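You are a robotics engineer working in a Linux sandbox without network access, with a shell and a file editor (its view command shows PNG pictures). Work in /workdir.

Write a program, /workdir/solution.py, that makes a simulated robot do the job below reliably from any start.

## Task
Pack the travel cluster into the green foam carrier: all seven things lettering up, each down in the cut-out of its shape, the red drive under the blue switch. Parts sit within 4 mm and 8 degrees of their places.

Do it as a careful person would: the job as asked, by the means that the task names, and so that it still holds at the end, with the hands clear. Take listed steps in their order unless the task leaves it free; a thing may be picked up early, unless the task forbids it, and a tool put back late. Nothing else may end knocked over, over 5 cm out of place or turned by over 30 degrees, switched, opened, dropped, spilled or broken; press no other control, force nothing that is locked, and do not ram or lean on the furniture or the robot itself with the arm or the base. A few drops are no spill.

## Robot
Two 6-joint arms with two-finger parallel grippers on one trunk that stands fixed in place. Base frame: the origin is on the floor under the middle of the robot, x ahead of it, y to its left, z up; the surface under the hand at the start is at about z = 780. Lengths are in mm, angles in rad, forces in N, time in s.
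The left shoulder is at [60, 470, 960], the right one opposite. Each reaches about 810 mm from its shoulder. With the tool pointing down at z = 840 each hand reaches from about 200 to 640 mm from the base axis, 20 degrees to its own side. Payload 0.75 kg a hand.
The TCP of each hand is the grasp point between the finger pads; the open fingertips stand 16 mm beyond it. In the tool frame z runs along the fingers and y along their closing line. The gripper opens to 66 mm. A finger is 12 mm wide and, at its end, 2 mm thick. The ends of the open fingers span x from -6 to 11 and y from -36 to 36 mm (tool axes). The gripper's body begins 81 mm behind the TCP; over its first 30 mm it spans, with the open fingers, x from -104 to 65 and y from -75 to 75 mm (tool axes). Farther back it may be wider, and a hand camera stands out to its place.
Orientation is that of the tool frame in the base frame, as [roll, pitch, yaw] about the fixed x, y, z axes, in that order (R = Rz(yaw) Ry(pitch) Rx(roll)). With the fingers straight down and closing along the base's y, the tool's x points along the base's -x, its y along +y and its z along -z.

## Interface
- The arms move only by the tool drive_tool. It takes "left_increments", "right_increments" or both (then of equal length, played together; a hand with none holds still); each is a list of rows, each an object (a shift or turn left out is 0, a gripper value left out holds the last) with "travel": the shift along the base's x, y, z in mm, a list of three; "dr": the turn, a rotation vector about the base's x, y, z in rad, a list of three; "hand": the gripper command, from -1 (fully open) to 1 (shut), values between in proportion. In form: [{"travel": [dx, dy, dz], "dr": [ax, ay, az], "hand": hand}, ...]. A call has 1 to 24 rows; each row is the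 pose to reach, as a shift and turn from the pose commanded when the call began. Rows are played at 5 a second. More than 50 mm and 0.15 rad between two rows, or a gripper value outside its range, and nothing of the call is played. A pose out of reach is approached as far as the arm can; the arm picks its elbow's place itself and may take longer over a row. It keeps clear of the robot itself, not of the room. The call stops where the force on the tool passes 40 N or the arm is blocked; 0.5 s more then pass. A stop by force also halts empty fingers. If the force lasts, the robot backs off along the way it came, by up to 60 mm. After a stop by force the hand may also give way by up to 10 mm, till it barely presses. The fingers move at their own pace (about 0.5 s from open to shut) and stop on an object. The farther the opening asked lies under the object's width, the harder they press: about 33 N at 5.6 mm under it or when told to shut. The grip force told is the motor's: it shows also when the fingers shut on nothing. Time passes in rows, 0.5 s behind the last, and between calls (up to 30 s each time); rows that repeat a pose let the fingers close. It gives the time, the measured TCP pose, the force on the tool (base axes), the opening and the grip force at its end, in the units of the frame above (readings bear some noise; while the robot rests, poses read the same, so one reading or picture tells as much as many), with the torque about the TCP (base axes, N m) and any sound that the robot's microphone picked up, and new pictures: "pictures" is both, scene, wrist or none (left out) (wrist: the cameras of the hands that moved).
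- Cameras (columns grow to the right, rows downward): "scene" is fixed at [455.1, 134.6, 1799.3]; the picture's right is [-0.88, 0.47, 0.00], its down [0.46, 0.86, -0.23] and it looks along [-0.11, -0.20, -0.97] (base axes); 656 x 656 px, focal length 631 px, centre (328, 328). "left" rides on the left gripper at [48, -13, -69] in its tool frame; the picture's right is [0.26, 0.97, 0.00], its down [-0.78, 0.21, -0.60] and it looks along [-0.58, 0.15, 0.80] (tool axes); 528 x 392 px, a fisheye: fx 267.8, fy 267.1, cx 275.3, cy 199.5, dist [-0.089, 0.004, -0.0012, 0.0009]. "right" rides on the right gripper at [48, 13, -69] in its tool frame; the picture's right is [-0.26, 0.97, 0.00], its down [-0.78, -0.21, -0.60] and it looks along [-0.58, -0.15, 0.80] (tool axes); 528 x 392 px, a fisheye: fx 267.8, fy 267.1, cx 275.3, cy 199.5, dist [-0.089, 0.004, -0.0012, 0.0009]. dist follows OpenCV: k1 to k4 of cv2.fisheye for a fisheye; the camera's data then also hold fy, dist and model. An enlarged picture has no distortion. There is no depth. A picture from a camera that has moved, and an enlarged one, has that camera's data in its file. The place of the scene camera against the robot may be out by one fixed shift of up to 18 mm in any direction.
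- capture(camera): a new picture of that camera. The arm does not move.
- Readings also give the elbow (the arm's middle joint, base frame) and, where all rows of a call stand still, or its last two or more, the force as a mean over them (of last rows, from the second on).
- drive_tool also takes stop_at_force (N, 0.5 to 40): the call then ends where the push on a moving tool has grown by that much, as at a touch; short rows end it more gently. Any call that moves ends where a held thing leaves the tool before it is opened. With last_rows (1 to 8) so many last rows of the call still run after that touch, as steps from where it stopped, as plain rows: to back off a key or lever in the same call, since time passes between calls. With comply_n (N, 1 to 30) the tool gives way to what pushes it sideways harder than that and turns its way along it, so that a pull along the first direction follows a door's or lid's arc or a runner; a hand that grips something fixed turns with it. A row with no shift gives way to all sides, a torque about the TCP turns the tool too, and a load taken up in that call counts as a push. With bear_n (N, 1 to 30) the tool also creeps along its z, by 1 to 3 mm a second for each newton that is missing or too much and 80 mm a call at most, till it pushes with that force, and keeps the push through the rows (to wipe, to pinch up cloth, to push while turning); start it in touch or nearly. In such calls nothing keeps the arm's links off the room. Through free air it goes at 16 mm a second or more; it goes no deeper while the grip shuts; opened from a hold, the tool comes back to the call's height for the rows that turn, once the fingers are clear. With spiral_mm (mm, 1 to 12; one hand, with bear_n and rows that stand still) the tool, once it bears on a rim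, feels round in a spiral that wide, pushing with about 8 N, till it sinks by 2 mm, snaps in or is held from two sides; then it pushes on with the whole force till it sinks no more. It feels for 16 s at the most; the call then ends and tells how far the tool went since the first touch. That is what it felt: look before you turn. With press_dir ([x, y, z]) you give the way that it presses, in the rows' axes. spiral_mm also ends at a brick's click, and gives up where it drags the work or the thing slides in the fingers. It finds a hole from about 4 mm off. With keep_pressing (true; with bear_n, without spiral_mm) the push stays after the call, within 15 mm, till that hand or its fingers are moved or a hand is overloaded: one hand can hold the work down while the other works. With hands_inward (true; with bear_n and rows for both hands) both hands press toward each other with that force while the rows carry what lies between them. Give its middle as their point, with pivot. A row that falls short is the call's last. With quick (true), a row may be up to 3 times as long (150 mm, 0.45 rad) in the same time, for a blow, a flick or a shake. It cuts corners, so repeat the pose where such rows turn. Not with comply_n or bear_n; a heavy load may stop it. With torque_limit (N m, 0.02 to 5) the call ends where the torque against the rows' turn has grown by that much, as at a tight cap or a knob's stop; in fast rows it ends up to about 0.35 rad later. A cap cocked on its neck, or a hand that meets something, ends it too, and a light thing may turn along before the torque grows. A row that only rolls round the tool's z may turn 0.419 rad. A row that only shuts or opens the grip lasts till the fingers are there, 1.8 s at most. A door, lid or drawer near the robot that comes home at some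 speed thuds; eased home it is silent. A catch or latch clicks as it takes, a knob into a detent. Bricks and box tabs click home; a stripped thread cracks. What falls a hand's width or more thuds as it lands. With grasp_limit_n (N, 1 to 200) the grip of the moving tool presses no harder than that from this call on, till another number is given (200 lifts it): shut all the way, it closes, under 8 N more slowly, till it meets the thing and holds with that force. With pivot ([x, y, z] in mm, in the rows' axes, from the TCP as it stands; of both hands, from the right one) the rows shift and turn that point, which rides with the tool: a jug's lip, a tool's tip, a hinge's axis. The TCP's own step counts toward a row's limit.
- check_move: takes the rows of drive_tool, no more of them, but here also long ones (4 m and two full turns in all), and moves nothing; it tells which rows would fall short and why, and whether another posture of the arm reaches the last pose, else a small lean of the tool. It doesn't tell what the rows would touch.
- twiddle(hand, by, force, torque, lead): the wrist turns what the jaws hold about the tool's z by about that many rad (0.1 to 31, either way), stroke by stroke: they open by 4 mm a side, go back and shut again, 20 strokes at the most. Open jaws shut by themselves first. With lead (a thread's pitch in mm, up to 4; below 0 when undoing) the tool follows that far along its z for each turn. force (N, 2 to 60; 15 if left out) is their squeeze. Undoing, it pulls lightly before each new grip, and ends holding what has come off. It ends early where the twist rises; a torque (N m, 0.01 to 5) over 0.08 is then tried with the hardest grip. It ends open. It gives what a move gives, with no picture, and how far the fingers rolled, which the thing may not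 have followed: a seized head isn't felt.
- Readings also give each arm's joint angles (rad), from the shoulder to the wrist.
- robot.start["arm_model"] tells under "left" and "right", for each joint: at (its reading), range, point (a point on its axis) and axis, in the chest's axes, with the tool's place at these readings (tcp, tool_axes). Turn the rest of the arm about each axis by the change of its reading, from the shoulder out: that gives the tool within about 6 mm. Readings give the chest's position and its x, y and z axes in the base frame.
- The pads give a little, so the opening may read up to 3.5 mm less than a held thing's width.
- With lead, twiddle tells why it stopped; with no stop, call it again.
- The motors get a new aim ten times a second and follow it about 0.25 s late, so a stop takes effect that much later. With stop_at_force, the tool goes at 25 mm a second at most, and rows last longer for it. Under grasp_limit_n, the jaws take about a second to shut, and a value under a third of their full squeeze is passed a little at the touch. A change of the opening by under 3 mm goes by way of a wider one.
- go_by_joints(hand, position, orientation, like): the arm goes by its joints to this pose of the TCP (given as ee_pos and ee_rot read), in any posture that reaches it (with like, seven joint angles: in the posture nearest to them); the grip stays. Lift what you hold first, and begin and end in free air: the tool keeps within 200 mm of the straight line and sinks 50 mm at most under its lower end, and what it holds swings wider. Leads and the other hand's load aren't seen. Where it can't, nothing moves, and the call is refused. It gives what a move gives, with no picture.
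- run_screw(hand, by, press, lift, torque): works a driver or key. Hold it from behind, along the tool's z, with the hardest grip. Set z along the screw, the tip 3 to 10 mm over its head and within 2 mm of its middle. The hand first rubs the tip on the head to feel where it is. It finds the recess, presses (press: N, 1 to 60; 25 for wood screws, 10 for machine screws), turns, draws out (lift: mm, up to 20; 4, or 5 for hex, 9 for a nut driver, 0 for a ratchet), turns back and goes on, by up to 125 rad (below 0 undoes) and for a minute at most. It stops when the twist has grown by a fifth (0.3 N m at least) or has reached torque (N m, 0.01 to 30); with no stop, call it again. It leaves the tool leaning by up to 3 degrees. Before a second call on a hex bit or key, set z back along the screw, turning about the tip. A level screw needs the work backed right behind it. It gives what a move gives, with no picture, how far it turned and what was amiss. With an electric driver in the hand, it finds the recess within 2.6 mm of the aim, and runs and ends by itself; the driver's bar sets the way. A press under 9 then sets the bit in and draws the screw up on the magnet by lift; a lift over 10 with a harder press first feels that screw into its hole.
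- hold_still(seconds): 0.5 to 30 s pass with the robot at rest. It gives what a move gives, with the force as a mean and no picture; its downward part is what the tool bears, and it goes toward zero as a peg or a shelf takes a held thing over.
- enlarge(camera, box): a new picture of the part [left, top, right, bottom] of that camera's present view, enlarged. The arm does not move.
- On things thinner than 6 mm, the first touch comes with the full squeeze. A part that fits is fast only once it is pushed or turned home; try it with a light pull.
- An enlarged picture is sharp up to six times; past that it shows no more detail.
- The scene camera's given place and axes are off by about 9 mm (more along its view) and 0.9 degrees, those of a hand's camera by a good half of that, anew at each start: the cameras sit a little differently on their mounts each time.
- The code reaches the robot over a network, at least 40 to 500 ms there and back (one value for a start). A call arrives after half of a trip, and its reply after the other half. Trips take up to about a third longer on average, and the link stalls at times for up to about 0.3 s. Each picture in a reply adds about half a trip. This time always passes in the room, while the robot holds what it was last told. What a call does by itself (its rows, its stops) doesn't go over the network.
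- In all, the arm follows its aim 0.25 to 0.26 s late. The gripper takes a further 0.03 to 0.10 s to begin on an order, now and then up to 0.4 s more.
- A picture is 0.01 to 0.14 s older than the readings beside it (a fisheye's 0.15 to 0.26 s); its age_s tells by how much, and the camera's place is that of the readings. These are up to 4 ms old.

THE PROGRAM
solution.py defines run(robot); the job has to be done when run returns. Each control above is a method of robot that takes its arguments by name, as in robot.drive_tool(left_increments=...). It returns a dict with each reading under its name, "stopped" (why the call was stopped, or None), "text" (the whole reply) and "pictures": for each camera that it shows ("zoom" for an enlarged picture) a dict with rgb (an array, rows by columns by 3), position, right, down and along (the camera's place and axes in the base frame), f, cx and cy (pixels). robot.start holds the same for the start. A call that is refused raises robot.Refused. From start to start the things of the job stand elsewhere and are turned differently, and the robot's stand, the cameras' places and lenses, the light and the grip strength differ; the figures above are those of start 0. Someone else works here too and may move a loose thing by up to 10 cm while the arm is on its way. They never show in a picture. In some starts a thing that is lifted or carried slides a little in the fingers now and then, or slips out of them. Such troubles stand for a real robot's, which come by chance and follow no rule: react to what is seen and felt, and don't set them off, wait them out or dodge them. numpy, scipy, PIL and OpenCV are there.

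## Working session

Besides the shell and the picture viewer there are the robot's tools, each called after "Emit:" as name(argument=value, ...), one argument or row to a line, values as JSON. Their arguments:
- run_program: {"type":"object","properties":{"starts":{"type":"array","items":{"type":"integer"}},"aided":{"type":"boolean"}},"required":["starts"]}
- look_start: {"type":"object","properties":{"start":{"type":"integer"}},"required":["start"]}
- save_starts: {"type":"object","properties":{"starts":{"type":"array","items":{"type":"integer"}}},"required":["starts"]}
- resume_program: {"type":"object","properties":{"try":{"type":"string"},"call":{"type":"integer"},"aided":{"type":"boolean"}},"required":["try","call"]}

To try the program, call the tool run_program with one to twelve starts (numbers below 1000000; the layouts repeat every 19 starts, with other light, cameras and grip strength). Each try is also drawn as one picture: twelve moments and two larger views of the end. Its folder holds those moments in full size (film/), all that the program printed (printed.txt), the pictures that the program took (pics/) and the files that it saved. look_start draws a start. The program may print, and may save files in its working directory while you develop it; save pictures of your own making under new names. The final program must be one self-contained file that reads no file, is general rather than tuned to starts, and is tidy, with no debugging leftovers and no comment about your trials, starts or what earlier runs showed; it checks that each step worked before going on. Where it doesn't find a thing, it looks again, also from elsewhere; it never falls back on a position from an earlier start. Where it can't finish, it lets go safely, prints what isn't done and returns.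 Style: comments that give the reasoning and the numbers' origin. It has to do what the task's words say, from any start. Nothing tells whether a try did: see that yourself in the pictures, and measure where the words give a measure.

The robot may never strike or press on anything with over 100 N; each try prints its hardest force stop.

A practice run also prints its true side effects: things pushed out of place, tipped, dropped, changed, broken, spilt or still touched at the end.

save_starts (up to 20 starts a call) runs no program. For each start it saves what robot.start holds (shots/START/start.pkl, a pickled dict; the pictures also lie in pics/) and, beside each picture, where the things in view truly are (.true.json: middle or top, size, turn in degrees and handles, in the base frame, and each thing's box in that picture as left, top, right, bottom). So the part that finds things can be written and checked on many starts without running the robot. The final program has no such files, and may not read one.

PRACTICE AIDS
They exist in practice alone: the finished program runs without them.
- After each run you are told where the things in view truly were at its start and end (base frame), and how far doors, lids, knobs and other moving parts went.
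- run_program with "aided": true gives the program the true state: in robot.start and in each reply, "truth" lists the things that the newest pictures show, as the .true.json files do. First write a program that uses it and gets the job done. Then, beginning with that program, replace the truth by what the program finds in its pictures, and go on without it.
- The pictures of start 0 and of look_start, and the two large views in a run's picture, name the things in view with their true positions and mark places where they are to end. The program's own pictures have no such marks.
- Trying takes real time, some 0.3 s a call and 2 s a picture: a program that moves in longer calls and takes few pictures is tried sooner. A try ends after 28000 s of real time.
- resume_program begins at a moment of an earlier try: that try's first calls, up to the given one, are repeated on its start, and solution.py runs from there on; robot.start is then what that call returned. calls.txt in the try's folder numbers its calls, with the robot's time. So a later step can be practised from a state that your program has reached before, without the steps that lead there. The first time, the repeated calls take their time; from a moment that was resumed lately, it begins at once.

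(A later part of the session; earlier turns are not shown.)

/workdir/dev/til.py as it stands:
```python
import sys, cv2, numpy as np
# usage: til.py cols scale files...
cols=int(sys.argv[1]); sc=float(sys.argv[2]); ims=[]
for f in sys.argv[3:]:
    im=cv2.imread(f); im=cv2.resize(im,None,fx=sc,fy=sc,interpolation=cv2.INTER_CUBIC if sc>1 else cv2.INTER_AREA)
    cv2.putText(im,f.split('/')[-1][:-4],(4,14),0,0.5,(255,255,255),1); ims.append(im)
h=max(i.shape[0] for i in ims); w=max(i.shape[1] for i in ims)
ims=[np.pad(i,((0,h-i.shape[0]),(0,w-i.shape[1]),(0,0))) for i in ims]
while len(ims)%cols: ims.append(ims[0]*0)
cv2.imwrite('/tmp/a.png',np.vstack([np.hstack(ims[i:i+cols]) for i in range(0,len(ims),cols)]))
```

Emit:
run_program(
  starts=[71,72,73,74,75,81,83,80],
)

```text
start 71: the program ran to its end; ended at 638 s after 340 calls; force stops 0; side effects: none; picture: runs/020_start71/film.png
truly, at the start (base frame, mm): green foam carrier middle [562.0, 0.0, 797.0], turned 123.0 degrees; red pocket drive middle [334.0, -266.0, 788.0], turned 98.0 degrees; blue pocket switch middle [570.0, 268.0, 791.0], turned 7.0 degrees; white slim node middle [439.0, 251.0, 791.0], turned -165.0 degrees; white slim node middle [518.0, -447.0, 791.0], turned -15.0 degrees; orange battery middle [416.0, -273.0, 792.0], turned 72.0 degrees; black charger middle [346.0, -359.0, 794.0], turned 83.0 degrees; yellow puck aerial middle [422.0, -379.0, 791.0], turned 159.0 degrees; foam wedge middle [606.0, -363.0, 789.0], turned -90.0 degrees
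truly, at the end (base frame, mm): green foam carrier middle [542.0, -7.0, 797.0], turned 116.0 degrees; blue pocket switch middle [512.0, -1.0, 813.0], turned 116.0 degrees; white slim node middle [598.0, -127.0, 814.0], turned -154.0 degrees; white slim node middle [572.0, -73.0, 814.0], turned 26.0 degrees; orange battery middle [578.0, 31.0, 813.0], turned 116.0 degrees; black charger middle [523.0, 117.0, 811.0], turned 29.0 degrees; yellow puck aerial middle [459.0, 85.0, 813.0], turned 161.0 degrees
truly, parts that move: charge level button slides from 0 (shut) to 1 (open) mm: -0 at the start, -0 to -0 on the way, -0 at the end
the white node lies elsewhere than was planned for
the right arm was stopped: stopped in row 8 (right hand): the held thing left the tool; the commanded pose is now the measured one
the left arm was stopped: stopped in row 11 (left hand): the held thing left the tool; the commanded pose is now the measured one
All seven things are packed.

start 72: the program ran to its end; ended at 534 s after 244 calls; force stops 0; side effects: none; picture: runs/020_start72/film.png
truly, at the start (base frame, mm): green foam carrier middle [443.0, -27.0, 797.0], turned -85.0 degrees; red pocket drive middle [302.0, -321.0, 788.0], turned 114.0 degrees; blue pocket switch middle [336.0, 220.0, 791.0], turned -132.0 degrees; white slim node middle [284.0, 89.0, 791.0], turned -96.0 degrees; white slim node middle [480.0, -509.0, 791.0], turned 85.0 degrees; orange battery middle [473.0, -287.0, 792.0], turned 70.0 degrees; black charger middle [368.0, -432.0, 794.0], turned 49.0 degrees; yellow puck aerial middle [293.0, -53.0, 791.0], turned 161.0 degrees; foam wedge middle [556.0, -413.0, 789.0], turned -90.0 degrees
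truly, at the end (base frame, mm): green foam carrier middle [438.0, -25.0, 797.0], turned -85.0 degrees; blue pocket switch middle [462.0, -41.0, 813.0], turned -85.0 degrees; white slim node middle [426.0, 107.0, 814.0], turned -175.0 degrees; white slim node middle [432.0, 47.0, 814.0], turned -175.0 degrees; orange battery middle [391.0, -48.0, 813.0], turned -85.0 degrees; black charger middle [413.0, -146.0, 811.0], turned 95.0 degrees; yellow puck aerial middle [482.0, -142.0, 813.0], turned 131.0 degrees
truly, parts that move: charge level button slides from 0 (shut) to 1 (open) mm: -0 at the start, -0 to -0 on the way, -0 at the end
a finger has met something on its way down
All seven things are packed.

start 73: the program ran to its end; ended at 570 s after 276 calls; force stops 4, the hardest at 40 N; side effects: none; picture: runs/020_start73/film.png
truly, at the start (base frame, mm): green foam carrier middle [520.0, 30.0, 797.0], turned 31.0 degrees; red pocket drive middle [283.0, -223.0, 788.0], turned -131.0 degrees; blue pocket switch middle [525.0, 275.0, 791.0], turned -53.0 degrees; white slim node middle [267.0, 105.0, 791.0], turned -92.0 degrees; white slim node middle [339.0, -379.0, 791.0], turned 21.0 degrees; orange battery middle [371.0, -216.0, 792.0], turned 74.0 degrees; black charger middle [592.0, -198.0, 794.0], turned 135.0 degrees; yellow puck aerial middle [454.0, -410.0, 791.0], turned -40.0 degrees; foam wedge middle [556.0, -363.0, 789.0], turned -90.0 degrees
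truly, at the end (base frame, mm): green foam carrier middle [380.0, -38.0, 796.0], turned 0.0 degrees; blue pocket switch middle [399.0, -13.0, 813.0], turned 0.0 degrees; white slim node middle [250.0, -39.0, 812.0], turned -90.0 degrees; white slim node middle [309.0, -39.0, 812.0], turned 91.0 degrees; orange battery middle [401.0, -86.0, 812.0], turned 0.0 degrees; black charger middle [499.0, -74.0, 811.0], turned 180.0 degrees; yellow puck aerial middle [499.0, -4.0, 813.0], turned -156.0 degrees
truly, parts that move: charge level button slides from 0 (shut) to 1 (open) mm: -0 at the start, -0 to -0 on the way, -0 at the end; node 1 cooling fan turns from 0 (shut) to 360 (open) degrees: -0 at the start, -0 to -0 on the way, -0 at the end
the right arm was stopped: stopped in row 6 (right hand): the force on the tool passed its limit at 40 N (the readings are from after the stop); the commanded pose is now the measured one
the right arm was stopped: stopped in row 11 (right hand): the force on the tool passed its limit at 40 N (the readings are from after the stop); the commanded pose is now the measured one
the left arm was stopped: stopped in row 9 (left hand): the force on the tool passed its limit at 40 N (the readings are from after the stop); the commanded pose is now the measured one
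the left arm was stopped: stopped in row 8 (left hand): the force on the tool passed its limit at 40 N (the readings are from after the stop); the commanded pose is now the measured one
All seven things are packed.

start 74: the program ran to its end; ended at 722 s after 327 calls; force stops 0; side effects: none; picture: runs/020_start74/film.png
truly, at the start (base frame, mm): green foam carrier middle [572.0, 125.0, 797.0], turned 3.0 degrees; red pocket drive middle [378.0, -22.0, 788.0], turned -180.0 degrees; blue pocket switch middle [560.0, 397.0, 791.0], turned -106.0 degrees; white slim node middle [452.0, 397.0, 791.0], turned 25.0 degrees; white slim node middle [621.0, -95.0, 791.0], turned 116.0 degrees; orange battery middle [460.0, -148.0, 792.0], turned -127.0 degrees; black charger middle [555.0, -315.0, 794.0], turned 120.0 degrees; yellow puck aerial middle [429.0, -241.0, 791.0], turned 7.0 degrees; foam wedge middle [606.0, -213.0, 789.0], turned -90.0 degrees; thin foam sliver middle [670.0, -265.0, 781.0], turned -90.0 degrees
truly, at the end (base frame, mm): green foam carrier middle [569.0, 119.0, 797.0], turned 11.0 degrees; blue pocket switch middle [585.0, 146.0, 813.0], turned -171.0 degrees; white slim node middle [441.0, 94.0, 814.0], turned -79.0 degrees; white slim node middle [499.0, 106.0, 814.0], turned 101.0 degrees; orange battery middle [597.0, 74.0, 813.0], turned 11.0 degrees; black charger middle [695.0, 105.0, 811.0], turned -169.0 degrees; yellow puck aerial middle [681.0, 174.0, 813.0], turned -19.0 degrees
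truly, parts that move: charge level button slides from 0 (shut) to 1 (open) mm: -0 at the start, -0 to -0 on the way, -0 at the end; node 1 cooling fan turns from 0 (shut) to 360 (open) degrees: -0 at the start, -0 to -0 on the way, -0 at the end
the blue switch lies elsewhere than was planned for
All seven things are packed.

start 75: the program ran to its end; ended at 497 s after 256 calls; force stops 0; side effects: none; picture: runs/020_start75/film.png
truly, at the start (base frame, mm): green foam carrier middle [441.0, -62.0, 797.0], turned -2.0 degrees; red pocket drive middle [314.0, -248.0, 788.0], turned -42.0 degrees; blue pocket switch middle [444.0, 232.0, 791.0], turned 74.0 degrees; white slim node middle [448.0, 114.0, 791.0], turned -42.0 degrees; white slim node middle [524.0, -313.0, 791.0], turned -55.0 degrees; orange battery middle [354.0, -387.0, 792.0], turned -155.0 degrees; black charger middle [601.0, -310.0, 794.0], turned -86.0 degrees; yellow puck aerial middle [460.0, -520.0, 791.0], turned -94.0 degrees; foam wedge middle [556.0, -413.0, 789.0], turned -90.0 degrees
truly, at the end (base frame, mm): green foam carrier middle [423.0, -40.0, 797.0], turned -16.0 degrees; blue pocket switch middle [449.0, -21.0, 813.0], turned 164.0 degrees; white slim node middle [355.0, -20.0, 814.0], turned -105.0 degrees; white slim node middle [298.0, -5.0, 814.0], turned -106.0 degrees; orange battery middle [429.0, -92.0, 813.0], turned 164.0 degrees; black charger middle [529.0, -110.0, 811.0], turned -106.0 degrees; yellow puck aerial middle [548.0, -40.0, 813.0], turned 156.0 degrees
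truly, parts that move: charge level button slides from 0 (shut) to 1 (open) mm: -0 at the start, -0 to -0 on the way, -0 at the end; node 1 power button slides from 0 (shut) to 1 (open) mm: -0 at the start, -0 to -0 on the way, -0 at the end
All seven things are packed.

start 81: the program ran to its end; ended at 665 s after 304 calls; force stops 0; side effects: none; picture: runs/020_start81/film.png
truly, at the start (base frame, mm): green foam carrier middle [489.0, 34.0, 797.0], turned 166.0 degrees; red pocket drive middle [434.0, -290.0, 788.0], turned -174.0 degrees; blue pocket switch middle [483.0, 348.0, 791.0], turned -75.0 degrees; white slim node middle [421.0, 228.0, 791.0], turned -142.0 degrees; white slim node middle [330.0, -172.0, 791.0], turned -80.0 degrees; orange battery middle [262.0, -135.0, 792.0], turned 76.0 degrees; black charger middle [328.0, -260.0, 794.0], turned -98.0 degrees; yellow puck aerial middle [403.0, -376.0, 791.0], turned 68.0 degrees; foam wedge middle [556.0, -263.0, 789.0], turned -90.0 degrees
truly, at the end (base frame, mm): green foam carrier middle [498.0, 44.0, 797.0], turned 164.0 degrees; blue pocket switch middle [471.0, 26.0, 813.0], turned -16.0 degrees; white slim node middle [623.0, 8.0, 814.0], turned -106.0 degrees; white slim node middle [565.0, 24.0, 814.0], turned 74.0 degrees; orange battery middle [492.0, 97.0, 813.0], turned 165.0 degrees; black charger middle [391.0, 111.0, 811.0], turned -16.0 degrees; yellow puck aerial middle [372.0, 44.0, 813.0], turned 5.0 degrees
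truly, parts that move: charge level button slides from 0 (shut) to 1 (open) mm: -0 at the start, -0 to -0 on the way, -0 at the end
the blue switch lies elsewhere than was planned for
All seven things are packed.

start 83: the program ran to its end; ended at 957 s after 529 calls; force stops 3, the hardest at 63 N; side effects: none; picture: runs/020_start83/film.png
truly, at the start (base frame, mm): green foam carrier middle [527.0, 67.0, 797.0], turned -34.0 degrees; red pocket drive middle [389.0, -188.0, 788.0], turned 67.0 degrees; blue pocket switch middle [512.0, 312.0, 791.0], turned 106.0 degrees; white slim node middle [377.0, 308.0, 791.0], turned 105.0 degrees; white slim node middle [554.0, -194.0, 791.0], turned -20.0 degrees; orange battery middle [438.0, -402.0, 792.0], turned -55.0 degrees; black charger middle [348.0, -362.0, 794.0], turned 41.0 degrees; yellow puck aerial middle [305.0, -187.0, 791.0], turned 161.0 degrees; foam wedge middle [556.0, -313.0, 789.0], turned -90.0 degrees
truly, at the end (base frame, mm): green foam carrier middle [381.0, 158.0, 797.0], turned -136.0 degrees; blue pocket switch middle [383.0, 127.0, 814.0], turned 44.0 degrees; white slim node middle [432.0, 209.0, 814.0], turned -46.0 degrees; white slim node middle [476.0, 250.0, 814.0], turned -46.0 degrees; orange battery middle [333.0, 179.0, 813.0], turned 44.0 degrees; black charger middle [269.0, 103.0, 811.0], turned 133.0 degrees; yellow puck aerial middle [319.0, 51.0, 813.0], turned -158.0 degrees
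truly, parts that move: charge level button slides from 0 (shut) to 1 (open) mm: -0 at the start, -0 to -0 on the way, -0 at the end
the left arm was stopped: stopped in row 8 (left hand): the held thing left the tool; the commanded pose is now the measured one
the white node doesn't sit well in the fingers
the black charger is not down in its cut-out
the black charger is not down in its cut-out
the black charger does not go into its cut-out
the black charger lies elsewhere than was planned for
the left arm was stopped: stopped in row 23 (left hand): the arm was blocked; the commanded pose is now the measured one
the left arm was stopped: stopped in row 9 (left hand): the force on the tool passed its limit at 63 N (the readings are from after the stop); the commanded pose is now the measured one
the left arm was stopped: stopped in row 6 (left hand): the force on the tool passed its limit at 47 N (the readings are from after the stop); the commanded pose is now the measured one
the left arm was stopped: stopped in row 5 (left hand): the force on the tool passed its limit at 46 N (the readings are from after the stop); the commanded pose is now the measured one
All seven things are packed.

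start 80: the program ran to its end; ended at 697 s after 359 calls; force stops 0; side effects: none; picture: runs/020_start80/film.png
truly, at the start (base frame, mm): green foam carrier middle [579.0, 93.0, 797.0], turned 67.0 degrees; red pocket drive middle [361.0, -218.0, 788.0], turned -56.0 degrees; blue pocket switch middle [473.0, 386.0, 791.0], turned -27.0 degrees; white slim node middle [344.0, 289.0, 791.0], turned -8.0 degrees; white slim node middle [580.0, -172.0, 791.0], turned 77.0 degrees; orange battery middle [473.0, -276.0, 792.0], turned 137.0 degrees; black charger middle [461.0, -384.0, 794.0], turned 1.0 degrees; yellow puck aerial middle [371.0, 21.0, 791.0], turned 86.0 degrees
truly, at the end (base frame, mm): green foam carrier middle [559.0, 97.0, 797.0], turned 62.0 degrees; blue pocket switch middle [547.0, 128.0, 813.0], turned -118.0 degrees; white slim node middle [526.0, 36.0, 814.0], turned -28.0 degrees; white slim node middle [498.0, -17.0, 814.0], turned -28.0 degrees; orange battery middle [612.0, 93.0, 813.0], turned 62.0 degrees; black charger middle [648.0, 186.0, 811.0], turned 156.0 degrees; yellow puck aerial middle [585.0, 218.0, 813.0], turned 134.0 degrees
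truly, parts that move: charge level button slides from 0 (shut) to 1 (open) mm: -0 at the start, -0 to -0 on the way, -0 at the end
the right arm was stopped: stopped in row 9 (right hand): the held thing left the tool; the commanded pose is now the measured one
the left arm was stopped: stopped in row 9 (left hand): the held thing left the tool; the commanded pose is now the measured one
the red drive doesn't sit well in the fingers
All seven things are packed.
```

```bash
cd /workdir; for s in 73 83; do echo "--- $s"; grep -E "^==|^!!|inserted False" runs/020_start$s/log.txt | cut -c1-130; done; cd dev; python3 e_drags.py '020*' | cut -c1-150
```

```text
--- 73
== drag carrier [-140.  -80.  -30.] right lean -0 t=39 cpu=5 mem=248
== pack white node from [264.6 103.6 779.8] left lean -0 t=87 cpu=7 mem=248
== pack white node from [ 331.9 -383.1  780.4] right lean -0 t=167 cpu=10 mem=248
== pack orange battery from [ 365.6 -218.   780.4] right lean -0 t=245 cpu=12 mem=248
== pack red drive from [ 276.3 -225.1  779.2] right lean -0 t=330 cpu=14 mem=248
== pack black charger from [ 588.5 -200.6  780. ] right lean -10 t=419 cpu=17 mem=248
== pack blue switch from [524.  268.6 779.5] left lean -10 t=502 cpu=20 mem=248
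== pack yellow aerial from [ 448.8 -415.5  779.9] right lean -20 t=574 cpu=22 mem=248
== drag carrier [144.2  72.6  30.1] right lean -33 t=645 cpu=24 mem=248
!! the right arm was stopped: stopped in row 6 (right hand): the force on the tool passed its limit at 40 N (the readings are from
== drag carrier [142.4  70.9  29.7] right lean -0 t=674 cpu=24 mem=248
!! the right arm was stopped: stopped in row 11 (right hand): the force on the tool passed its limit at 40 N (the readings are fro
== drag carrier [141.   66.9  31. ] left lean -10 t=698 cpu=25 mem=248
!! the left arm was stopped: stopped in row 9 (left hand): the force on the tool passed its limit at 40 N (the readings are from a
== drag carrier [141.  67.  31.] left lean 10 t=719 cpu=26 mem=248
!! the left arm was stopped: stopped in row 8 (left hand): the force on the tool passed its limit at 40 N (the readings are from a
!! All seven things are packed.
--- 83
== pack white node from [372.8 302.5 779.6] left lean -0 t=37 cpu=5 mem=196
!! the left arm was stopped: stopped in row 8 (left hand): the held thing left the tool; the commanded pose is now the measured on
== pack white node from [329.9 288.5 779.4] left lean -10 t=73 cpu=8 mem=205
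!! the white node doesn't sit well in the fingers
== pack white node from [327.4 290.  779.4] left lean 10 t=111 cpu=11 mem=205
== relay white node from [ 559.5 -193.3  779.9] to [386. -16.] right lean -10 t=191 cpu=16 mem=205
== pack white node from [386. -16. 780.] left lean 10 t=237 cpu=19 mem=205
== relay red drive from [ 394.3 -191.   779.5] to [ 402. -224.] right lean -0 t=320 cpu=23 mem=205
== drag carrier [-120.  -40.  -45.] left lean -0 t=357 cpu=26 mem=205
== pack black charger from [ 355.9 -365.6  779.9] right lean -0 t=399 cpu=28 mem=205
!! the black charger is not down in its cut-out
== pack black charger from [416.6 -84.3 803.8] right lean -10 t=465 cpu=32 mem=205
  -- inserted False
!! the black charger is not down in its cut-out
== pack orange battery from [ 447.  -405.2  779.4] right lean -10 t=558 cpu=37 mem=205
== pack black charger from [409.4 -86.2 803.9] right lean 10 t=634 cpu=40 mem=205
  -- inserted False
  -- inserted False
  -- inserted False
!! the black charger does not go into its cut-out
== pack yellow aerial from [ 310.4 -191.3  779.8] right lean -10 t=817 cpu=47 mem=205
== pack black charger from [ 322. -112.  780.] right lean -20 t=873 cpu=50 mem=205
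!! the black charger lies elsewhere than was planned for
== pack black charger from [ 346.8 -112.6  774.8] right lean -26 t=884 cpu=51 mem=205
== drag carrier [-40. -20. -15.] right lean -0 t=950 cpu=54 mem=205
== pack red drive from [ 402. -224.  780.] right lean -10 t=981 cpu=56 mem=205
== pack blue switch from [507.4 311.2 779.3] left lean -10 t=1041 cpu=58 mem=205
== drag carrier [146.1  54.4  55.3] left lean -33 t=1097 cpu=60 mem=205
!! the left arm was stopped: stopped in row 23 (left hand): the arm was blocked; the commanded pose is now the measured one
== drag carrier [ 186.9 -125.   112.1] left lean -33 t=1142 cpu=61 mem=205
!! the left arm was stopped: stopped in row 9 (left hand): the force on the tool passed its limit at 63 N (the readings are from a
== drag carrier [ 166.3 -112.6  103.6] left lean -33 t=1162 cpu=63 mem=205
!! the left arm was stopped: stopped in row 6 (left hand): the force on the tool passed its limit at 47 N (the readings are from a
== drag carrier [113.2 -66.3 103.6] left lean -33 t=1180 cpu=64 mem=205
!! the left arm was stopped: stopped in row 5 (left hand): the force on the tool passed its limit at 46 N (the readings are from a
!! All seven things are packed.
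020_start71 l -10 n 0 r [161. -37.] z 822 cmd [-100. -120.   45.] got [ -95. -109.   48.] handmiss [-17. -13.   3.  -2.   1.  -2.] open 27.7 twist -2 
020_start71 r -20 n 5 r [-118.   62.] z 821 cmd [  0. -60. -15.] got [ -2. -60. -16.] handmiss [  4. -16.  -1.  -0.   0.  -0.] open 39.8 twist 2 need1
020_start71 l -26 n 7 r [131. -31.] z 832 cmd [53. 81. -1.] got [34. 73. -9.] handmiss [20. 29. -4.  1.  0.  4.] open 43.3 twist 4 need189 104 was 21 
020_start73 r  -0 n 0 r [-125.  -54.] z 822 cmd [-140.  -80.  -30.] got [-139.  -76.  -27.] handmiss [-2. -1. -3.  1.  1. -2.] open 39.6 twist -1 need
020_start74 l -20 n 3 r [42. 59.] z 821 cmd [-80.  40.  45.] got [-84.  48.  40.] handmiss [-3. -4. -4. -2.  0.  2.] open 24.2 twist 4 need189 126 was
020_start74 l -20 n 7 r [ 7. 20.] z 832 cmd [ 86. -49. -39.] got [ 82. -55. -32.] handmiss [ 7.  4.  2.  2. -1. -3.] open 56.6 twist -4 need189 -139 w
020_start75 r  -0 n 3 r [-80. -54.] z 822 cmd [-20.  20. -15.] got [-19.  20. -14.] handmiss [-12.  11.   0.   1.   1.  -2.] open 40.0 twist 2 need189
020_start80 l  10 n 1 r [43. 64.] z 823 cmd [-100.   20.   15.] got [-102.   22.   15.] handmiss [-1. -4. -1. -0. -0. -1.] open 27.5 twist 1 need189 4
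020_start80 l -26 n 7 r [118. -32.] z 832 cmd [102. -23. -12.] got [ 82. -19. -20.] handmiss [ 7. 14. -0. -1.  0.  4.] open 43.4 twist 5 need189 47 wa
020_start81 r -10 n 2 r [62. 69.] z 822 cmd [-40. -80. -30.] got [-42. -67. -20.] handmiss [ 2. -1.  0.  1. -0. -3.] open 28.8 twist -7 need189 -183 w
020_start81 l  -0 n 5 r [158. -35.] z 822 cmd [-40. -40.  15.] got [-40. -35.  18.] handmiss [-16.  -8.  -0.  -1.   1.  -1.] open 27.7 twist -2 need18
020_start81 l -20 n 7 r [ 23. -52.] z 832 cmd [ 84. 107.   1.] got [ 92. 118.  -1.] handmiss [26. 31. -3.  1. -0.  4.] open 23.2 twist -3 need189 45 w
020_start83 l  -0 n 2 r [-70.  -3.] z 833 cmd [-120.  -40.  -45.] got [-108.  -35.  -40.] handmiss [-14. -11.  -2.   1.  -1.  -6.] open 37.2 twist 2 n
020_start83 r  -0 n 5 r [113. -36.] z 833 cmd [-40. -20. -15.] got [-35. -20. -14.] handmiss [-6. -0. -5. -0.  1. -0.] open 43.2 twist 0 need189 -76 w
```

View /workdir/runs/020_start73/film.png

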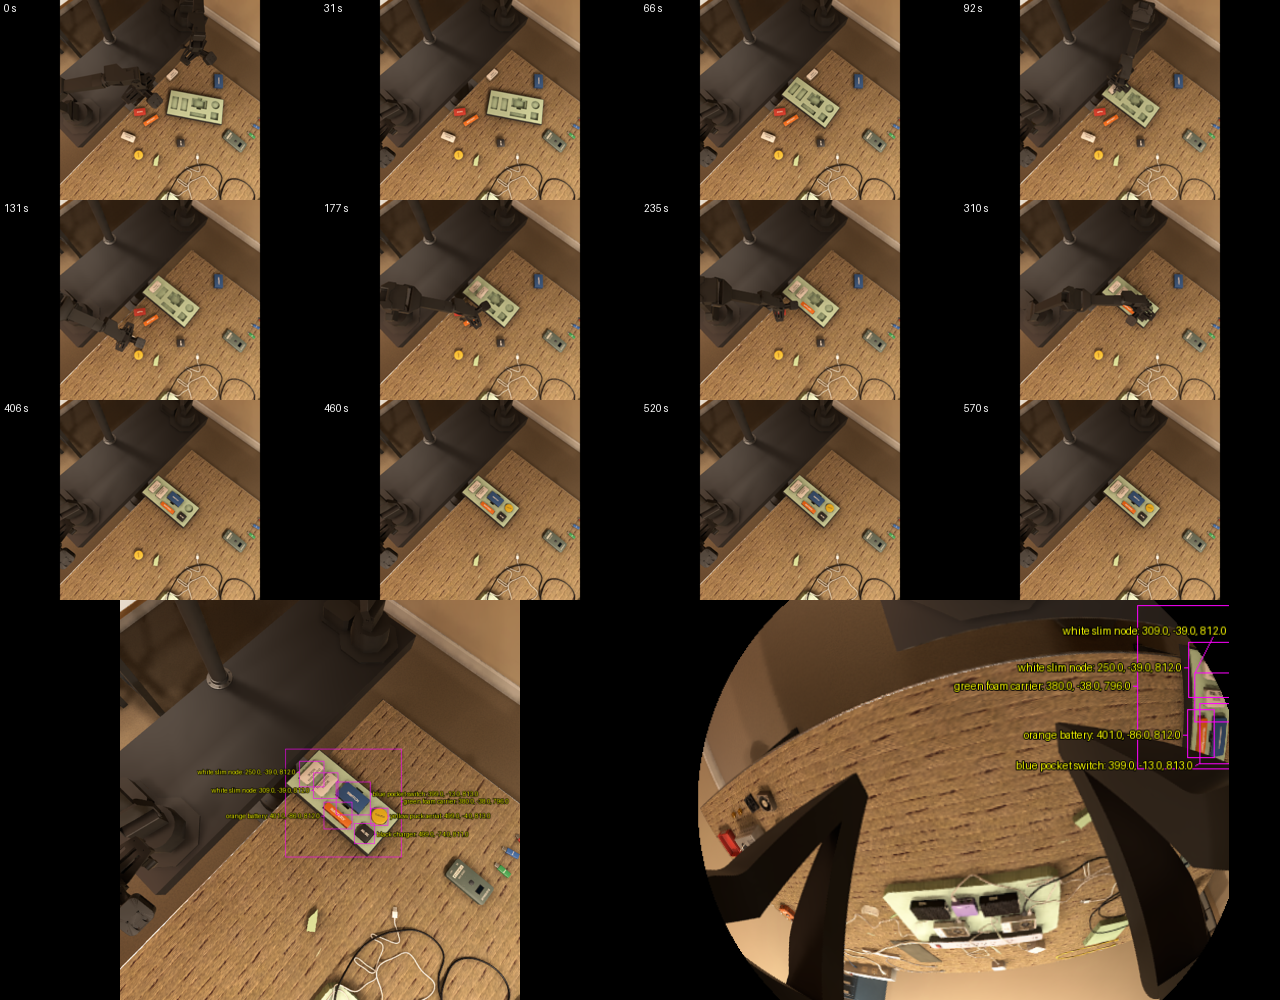

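View /workdir/runs/020_start83/film.png

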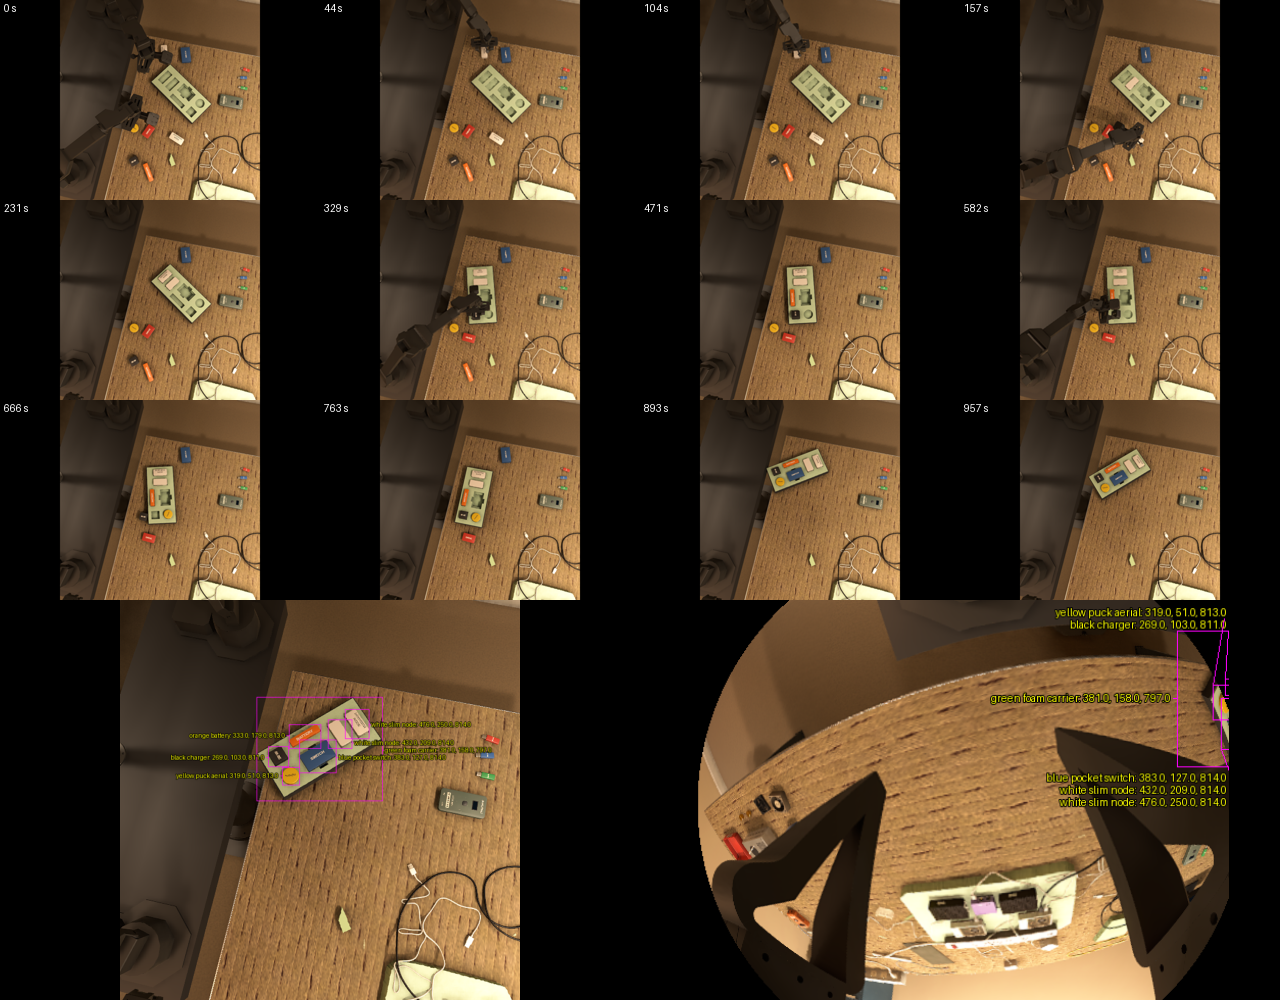

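```bash
cd /workdir; awk '/^== drag carrier \[146/{p=1} p' runs/020_start83/log.txt | cut -c1-170 | head -32; tail -45 runs/020_start83/calls.txt | cut -c1-250 | head -16
```

```text
== drag carrier [146.1  54.4  55.3] left lean -33 t=1097 cpu=60 mem=205
    go left [403.3  43.1 893.8] miss [ 0.6 -2.2 13.3 -2.  -0.8  0.5] open 66.0 
      #191 W carrier at [379.9  13.8 814.3] yaw -87.7 tilt 0.4 moved [-1.2 -0.4  0.3 -0.3  0.3  0.3] q 1.00 540 n1
    go left [404.1  17.4 852.7] miss [ 0.3 -1.3  0.2 -0.1 -0.3 -0.2] open 66.0 
      #192 W carrier at [379.6  14.  813.9] yaw -87.7 tilt 0.2 moved [-0.5 -0.7 -0.1  0.1  0.1 -0. ] q 0.98 440 n1
    go left [403.9   3.6 830.9] miss [ 0.3  0.2  0.9  0.1  0.1 -0.3] open 66.0 
!! the left arm was stopped: stopped in row 23 (left hand): the arm was blocked; the commanded pose is now the measured one
    go left [385.6 140.8 872.9] miss [1.8 4.6 1.2 1.5 0.2 0.9] open 66.0 
    go left [ 224.2  516.9 1115.9] miss [-0.5  4.7 -6.4  1.2 -0.1  0.7] open 66.0 
      #193 S carrier at [359.5 172.  811.8] yaw -144.8 tilt 0.4 moved [-158.8  -13.7   -2.2    0.4    0.   -57.1] q 0.97 701 n2
  survey carrier [359.5 172. ] -144.8 [] clutter 91 packed 7
== drag carrier [ 186.9 -125.   112.1] left lean -33 t=1142 cpu=61 mem=205
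    go left [354.9 229.9 893.8] miss [ 2.4 -0.9  3.8 -1.  -0.3  0.3] open 40.0 
      #194 W carrier at [362.  176.3 810.8] yaw -144.8 tilt 1.8 moved [-4.5 -2.1 -3.2 -1.6  0.7  0. ] q 0.95 365 n1
    go left [336.1 216.5 852.7] miss [-1.3  1.1 -1.2  0.   0.3  0.3] open 40.0 
      #195 W carrier at [362.2 173.8 814.7] yaw -144.8 tilt 0.3 moved [ 0.3 -0.   0.7  0.3  0.2  0. ] q 0.85 297 n2
    go left [324.  208.3 830.9] miss [ 0.2 -0.5 -0.3 -0.  -0.1 -0.1] open 40.0 
!! the left arm was stopped: stopped in row 9 (left hand): the force on the tool passed its limit at 63 N (the readings are from after the stop); the commanded pose is no
    go left [355.  208.6 866.3] miss [-1.8  2.2  1.1 -0.  -0.3 -0.8] open 32.1 
    go left [ 224.2  516.9 1115.9] miss [-2.   2.  -3.7  1.1 -1.   0.3] open 66.0 
      #196 S carrier at [380.1 159.6 812.2] yaw -136.3 tilt 0.9 moved [-6.5 22.2 -1.8  0.8  0.5  8.5] q 0.96 695 n2
  survey carrier [380.1 159.6] -136.3 [] clutter 91 packed 7
== drag carrier [ 166.3 -112.6  103.6] left lean -33 t=1162 cpu=63 mem=205
    go left [367.  216.2 893.8] miss [ 3.4 -0.5  6.5 -1.4 -0.2  0.4] open 40.0 
      #197 W carrier at [382.6 160.8 813.8] yaw -136.2 tilt 1.0 moved [-2.7  0.8 -0.2  1.   0.1  0.1] q 0.96 356 n1
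    go left [349.2 199.8 852.7] miss [-2.2 -0.9 -2.8  0.3  0.4 -0.2] open 40.0 
      #198 W carrier at [381.7 162.3 814. ] yaw -136.2 tilt 0.4 moved [-0.5 -0.4 -0.   0.1  0.3 -0. ] q 0.85 298 n2
    go left [338.8 190.6 830.9] miss [ 1.2 -0.1 -0.7  0.  -0.3 -0.2] open 40.0 
!! the left arm was stopped: stopped in row 6 (left hand): the force on the tool passed its limit at 47 N (the readings are from after the stop); the commanded pose is no
    go left [357.3 207.  868.3] miss [ 0.1 -0.3  3.  -0.4 -0.2 -0.8] open 31.6 
    go left [ 224.2  516.9 1115.9] miss [-3.5  2.8 -5.3  0.8 -0.5  0.3] open 65.6 
      #199 S carrier at [380.1 159.6 811.8] yaw -136.3 tilt 0.9 moved [ 2.8  0.9 -2.2  0.8  0.4 -0.1] q 0.96 694 n1
485 869.1 s drive_tool
486 870.8 s drive_tool
487 871.7 s drive_tool
488 873.4 s drive_tool
489 874.6 s drive_tool
490 880.0 s drive_tool
491 885.2 s drive_tool
492 886.4 s drive_tool
493 888.1 s drive_tool
494 893.0 s drive_tool
495 893.1 s capture
496 898.1 s drive_tool
497 898.9 s drive_tool
498 900.7 s drive_tool
499 901.6 s drive_tool
500 903.6 s drive_tool
```

```bash
cd /workdir; awk '/^== pack black charger from \[ 355/{p=1} /^== pack orange/{p=0} p' runs/020_start83/log.txt | grep -v " S " | cut -c1-170 | head -90
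```

```text
== pack black charger from [ 355.9 -365.6  779.9] right lean -0 t=399 cpu=28 mem=205
    go right [ 359.1 -362.9  888.9] miss [ 2.4  2.6  0.8  0.  -1.  -0.1] open 60.0 
      #51 W black charger at [ 350.9 -360.6  779. ] yaw 43.7 tilt 6.6 moved [-0.6  7.  -0.9 -0.2 -6.6  3.4] q 0.93 136 n1
    go right [ 351.5 -359.8  838.8] miss [-1.  -0.2 -0.4 -0.2 -0.3  0. ] open 60.0 
      #52 W black charger at [ 354.2 -358.4  777.9] yaw 43.6 tilt 10.7 moved [  7.1  -0.9  -1.   -1.5 -10.6  -0.3] q 0.86 125 n3
    go right [ 353.  -358.6  811.4] miss [ 0.7 -0.3 -0.7 -0.1 -0.2 -0.3] open 60.0 
    go right [ 353.  -358.1  834.1] miss [ 0.5  0.3  2.3  0.  -0.1 -0. ] open 43.2 
      #53 W black charger at [ 353.9 -356.2  796.4] yaw 43.7 tilt 13.8 moved [  7.    1.1  -0.7  -0.1 -13.9   0.1] q 0.86 97 n11
  -- insert corner [-1  1]
    go right [412.4 -91.1 898.9] miss [ 2.8  3.2 11.2  0.6 -1.3 -0.2] open 43.2 
      #54 W black charger at [414.4 -97.2 858.8] yaw 108.2 tilt 9.1 moved [-4.3  1.1  6.6  3.7  3.   1.1] q 0.82 93 n1
      #54 W carrier at [414.4  35.6 816.3] yaw -72.3 tilt 1.2 moved [-2.4 -2.   2.3 -1.2  0.1  1.1] q 0.96 369 n1
   rel [ -1.1   2.   36.4 -10.4 -10.1  -0.9] gap [ 1.1 -0.4] depth -28.6 held [3.6 0.5 8.2] err [ 3.9 -2.1 -4.9] -0.6
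    go right [413.6 -89.  865.9] miss [-0.5 -0.3 -0.3  0.1 -0.1 -0.3] open 43.2 
      #55 W black charger at [419.2 -86.1 831.5] yaw 108.4 tilt 14.2 moved [-0.1  0.4  0.   0.8  0.  -0.6] q 0.71 80 n1
      #55 W carrier at [415.6  35.8 814.4] yaw -72.1 tilt 0.1 moved [-0.  -0.3  0.4  0.   0.1  0.1] q 0.96 371 n1
   rel [  2.9  -3.4  17.3 -10.3 -10.3   0.2] gap [4.8 5.4] depth -9.4 held [3.6 0.5 8.2] err [ 3.9 -2.  -4.9] -0.8
    go right [413.6 -89.2 851.4] miss [-1.6 -1.6 -1.8 -0.1  0.2 -0.3] open 43.2 T
      #56 W carrier at [415.5  35.5 813.8] yaw -72.1 tilt 0.1 moved [ 0.2 -0.2 -0.2 -0.1  0.   0. ] q 0.96 382 n1
   rel [  3.3  -4.9   4.  -10.7 -10.4   0.3] gap [5.2 6.9] depth 4.0 held [3.6 0.5 8.2] err [ 3.8 -2.1 -4.9] -0.6
    go right [415.8 -96.1 851.4] miss [-1.6 -1.9  0.2 -0.5  0.1 -0.5] open 43.2 T
      #57 W carrier at [414.7  35.6 814.2] yaw -72.0 tilt 0.1 moved [-0.3 -0.8  0.2  0.  -0.   0.1] q 0.97 378 n1
   rel [ -4.1  -5.2   2.9 -10.5 -10.9   0.2] gap [-2.2  7.3] depth 5.2 held [3.6 0.5 8.2] err [ 3.8 -2.  -4.9] -0.8
    go right [413.  -88.2 847.1] miss [-2.1 -0.4  0.2 -0.3 -0.3 -0.6] open 43.2 T
      #58 W carrier at [416.5  35.8 814.5] yaw -72.4 tilt 1.0 moved [ 0.4  1.8  0.5 -1.  -0.1 -0.3] q 0.94 289 n1
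   rel [ -2.7  -4.   -2.9 -11.2  -0.5   0.9] gap [-1.8  6. ] depth 7.4 held [3.6 0.5 8.2] err [ 3.3 -2.9 -4.9] -2.2
    go right [407.7 -89.4 847.1] miss [-3.   0.1 -0.7  0.   0.  -0.3] open 43.2 T
      #59 W carrier at [417.5  36.2 814. ] yaw -72.5 tilt 0.2 moved [-0.1  0.5  0.  -0.1  0.2 -0.1] q 0.96 295 n1
   rel [ -3.    1.6  -0.3 -10.5   0.1   0.4] gap [-2.   0.1] depth 4.3 held [3.6 0.5 8.2] err [ 3.1 -2.9 -4.8] -2.0
    go right [415.8 -86.8 838.1] miss [-1.  -1.   0.5 -0.3 -0.2 -0.4] open 43.2 T
      #60 W carrier at [417.1  35.5 815.2] yaw -72.5 tilt 0.8 moved [ 0.5 -0.6  1.2 -0.   0.8  0. ] q 0.99 261 n1
   rel [ -0.9   0.1 -11.6   0.    0.5   0.4] gap [0.1 1.3] depth 11.4 held [3.6 0.5 8.2] err [ 2.4 -2.5 -4.8] -1.6
  -- inserted True
    go right [414.8 -75.4 880.9] miss [-3.1 -1.1  0.8 -0.4  0.1 -0.2] open 53.2 
      #61 W black charger at [419.8 -94.5 806.5] yaw -73.1 tilt 22.5 moved [  4.4   0.4   7.5  -0.3 -22.5  -0.6] q 0.97 143 n9
      #61 W carrier at [419.4  35.2 814.8] yaw -73.1 tilt 0.2 moved [ 0.7  2.   0.8  0.2  0.  -0.6] q 0.99 427 n1
!! the black charger is not down in its cut-out
    go right [ 224.2 -517.1 1115.9] miss [-0.9 -2.9 -9.   0.6 -0.4 -0. ] open 66.0 
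  survey carrier [417.1  33.8] -73.4 [('drive', 402.0, -224.0, 780.0, 0), ('switch', 507.0, 311.0, 779.0, 107), ('battery', 447.0, -405.0, 779.0, 125), ('charger', 417.0,
== pack black charger from [416.6 -84.3 803.8] right lean -10 t=465 cpu=32 mem=205
    go right [ 422.  -101.8  911.6] miss [ 3.3  2.9  9.4  1.9 -1.7 -0.2] open 54.1 
      #63 W black charger at [418.7 -89.7 802.3] yaw -73.3 tilt 13.6 moved [  5.8   0.5  -1.6   2.4 -13.4   0. ] q 0.94 124 n4
    go right [418.6 -93.2 861. ] miss [-0.4  2.  -0.   0.4 -0.2  0.2] open 54.1 
      #64 W black charger at [417.2 -93.8 801. ] yaw -72.8 tilt 22.6 moved [ 10.   -1.5  -0.4  -0.8 -22.6   0.3] q 0.98 109 n5
    go right [417.3 -92.8 858.4] miss [-0.7  0.9 -0.4 -0.1 -0.2  0.4] open 54.1 
    go right [416.  -88.5 832.8] miss [ 1.9  0.   0.5 -0.1 -0.1 -0.4] open 54.1 
    go right [414.1 -88.7 852.4] miss [ 1.5  1.   4.1  0.5 -0.  -0.1] open 43.4 
      #65 W black charger at [412.2 -87.3 819.2] yaw -71.6 tilt 5.9 moved [ 3.1 -0.8  4.3  2.8 -4.9  1.2] q 0.87 98 n2
  -- insert corner [-1 -1]
    go right [414.3 -93.8 892.6] miss [ 2.5 -1.3  3.5  0.4 -0.2 -0.6] open 43.4 
      #66 W black charger at [416.3 -92.8 860.9] yaw -73.7 tilt 15.5 moved [-0.   0.2  0.1  0.7 -0.5  0. ] q 0.85 97 n1
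      #66 W carrier at [415.6  36.1 810.5] yaw -72.0 tilt 1.9 moved [-2.7 -0.8 -3.5  1.9 -0.5  1.3] q 0.99 146 n1
   rel [  3.4  -0.7  50.4   8.1 -10.3  -0.5] gap [5.  1.2] depth -43.4 held [ 3.8 -0.5  1.9] err [ 3.9 -0.9 -4.9] 1.6
    go right [413.1 -91.6 859.6] miss [ 1.   1.9 -1.3 -0.1 -0.4  0.4] open 43.4 
      #67 W black charger at [416.3 -92.8 832.5] yaw -73.2 tilt 13.7 moved [-0.4 -0.4  0.4 -0.4  0.5 -0. ] q 0.79 61 n1
      #67 W carrier at [413.   36.6 814.5] yaw -72.0 tilt 0.0 moved [-0.5  0.2  0.5  0.   0.   0.1] q 0.98 124 n1
   rel [  4.5   0.6  17.8  10.  -10.2  -0.4] gap [6.2 2.6] depth -10.2 held [ 3.8 -0.5  1.9] err [ 3.9 -0.8 -4.9] 1.2
    go right [413.3 -91.1 859.6] miss [-0.9 -0.5 -0.1  0.1  0.   0. ] open 43.4 
    go right [413.3 -91.1 845.1] miss [-1.3 -0.9 -3.8 -0.2  0.6 -0.1] open 43.4 T
      #68 W carrier at [413.1  36.5 813.6] yaw -71.9 tilt 0.1 moved [ 0.1  0.1 -0.4 -0.  -0.1  0.1] q 0.98 124 n1
   rel [  1.9   4.2   6.8  11.  -10.4  -0. ] gap [3.9 6.2] depth 1.4 held [ 3.8 -0.5  1.9] err [ 3.9 -0.9 -4.9] 1.4
    go right [413.6 -91.  843.1] miss [-0.4 -1.5 -6.  -0.4  0.4 -0.2] open 43.4 T
      #69 W carrier at [412.3  37.  813.9] yaw -71.7 tilt 0.1 moved [-0.7 -0.7 -0.1  0.1 -0.   0.2] q 0.99 125 n1
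   rel [  1.2   4.1   6.6  10.9 -10.1  -0. ] gap [3.1 6.1] depth 1.4 held [ 3.8 -0.5  1.9] err [ 4.  -0.9 -4.9] 1.5
    go right [413.1 -90.6 841.1] miss [-1.  -2.8 -8.3 -0.6  0.6 -0.2] open 43.4 T
      #70 W carrier at [412.7  37.3 814.3] yaw -71.8 tilt 0.1 moved [-0.1  0.6  0.3  0.1  0.  -0. ] q 0.98 115 n1
   rel [ -0.1   4.7   6.6  11.3 -10.    0.2] gap [1.9 6.6] depth 1.5 held [ 3.8 -0.5  1.9] err [ 4.  -0.8 -4.9] 1.3
    go right [411.2 -83.7 840.6] miss [-3.8 -1.6 -9.4 -0.4  0.8  0.1] open 43.4 T
      #71 W carrier at [412.7  36.7 813.6] yaw -71.9 tilt 0.2 moved [ 0.6 -0.1 -0.4 -0.1 -0.1 -0.1] q 0.96 126 n1
   rel [ -5.2   7.    7.3  11.4 -10.3  -0.1] gap [-3.3  9.1] depth 0.9 held [ 3.8 -0.5  1.9] err [ 4.  -0.9 -4.9] 1.5
  -- inserted False
    go right [414.7 -82.4 869.9] miss [-0.8 -0.8  2.4  0.3 -0.2 -0.3] open 43.4 
  -- insert corner [ 1 -1]
    go right [415.1 -95.8 891.1] miss [-2.9 -2.  -4.1 -0.5  0.2  0.8] open 43.4 
      #72 W black charger at [419.5 -84.5 867.4] yaw -71.9 tilt 12.1 moved [ 1.1 -0.9 -0.3 -2.  -2.6  0.2] q 0.86 68 n1
      #72 W carrier at [412.2  37.8 812.6] yaw -72.1 tilt 2.1 moved [-1.2 -0.2 -1.4  2.   0.2 -0.3] q 0.99 177 n1
   rel [-2.6  9.3 57.   8.9 10.5 -0.8] gap [ 4.8 10.7] depth -49.6 held [ 3.8 -0.5  1.9] err [ 4.4  1.1 -5. ] 4.6
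    go right [411.2 -96.  858.1] miss [ 0.2 -0.7 -5.1 -0.1  0.4 -0.3] open 43.4 
      #73 W black charger at [411.8 -85.7 834.9] yaw -70.7 tilt 14.7 moved [-0.1 -0.   0.6  0.3 -0.5  0.3] q 0.85 97 n1
      #73 W carrier at [407.2  36.8 813.4] yaw -71.8 tilt 0.2 moved [-1.  -2.2 -0.6 -0.2  0.1  0.3] q 0.99 166 n1
   rel [-2.2  3.2 21.  10.8 10.2  0. ] gap [4.1 5.2] depth -13.1 held [ 3.8 -0.5  1.9] err [ 4.3  0.9 -5. ] 5.3
    go right [409.7 -95.7 843.6] miss [ 1.1 -0.7 -1.3 -0.2 -0.  -0. ] open 43.4 T
      #74 W carrier at [406.8  37.4 815.2] yaw -71.7 tilt 0.2 moved [-0.7 -0.3  1.2  0.2  0.2  0.2] q 0.99 149 n1
   rel [-3.3  2.1  3.2 10.4 10.5 -0.3] gap [5.4 4. ] depth 4.8 held [ 3.8 -0.5  1.9] err [ 4.2  1.2 -5. ] 4.6
    go right [ 411.8 -101.9  843.6] miss [ 2.5 -4.4 -2.3 -0.4  0.1 -0.2] open 43.4 T
      #75 W carrier at [407.   37.7 814.9] yaw -71.7 tilt 0.1 moved [-0.3  0.4  0.9  0.1  0.  -0. ] q 1.00 145 n1
   rel [-0.3  1.3  3.9 10.4 10.7  0.2] gap [2.2 3.3] depth 4.1 held [ 3.8 -0.5  1.9] err [ 4.2  1.3 -5. ] 3.9
    go right [ 411.9 -101.5  843.6] miss [ 3.2 -3.7 -1.  -0.3 -0.  -0.3] open 43.4 T
      #76 W carrier at [406.3  37.6 813.3] yaw -71.6 tilt 0.1 moved [-0.2 -0.6 -0.7 -0.1 -0.   0.1] q 0.99 145 n1
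   rel [-0.   1.2  4.1 10.6 10.7  0.3] gap [1.9 3.2] depth 4.0 held [ 3.8 -0.5  1.9] err [ 4.2  1.2 -5. ] 4.5
```

```bash
cd /workdir/runs/020_start83/dbg; python3 ../../../dev/til.py 3 1 051.png 052.png 053.png 055.png 060.png 061.png
```

```text
(no output)
```

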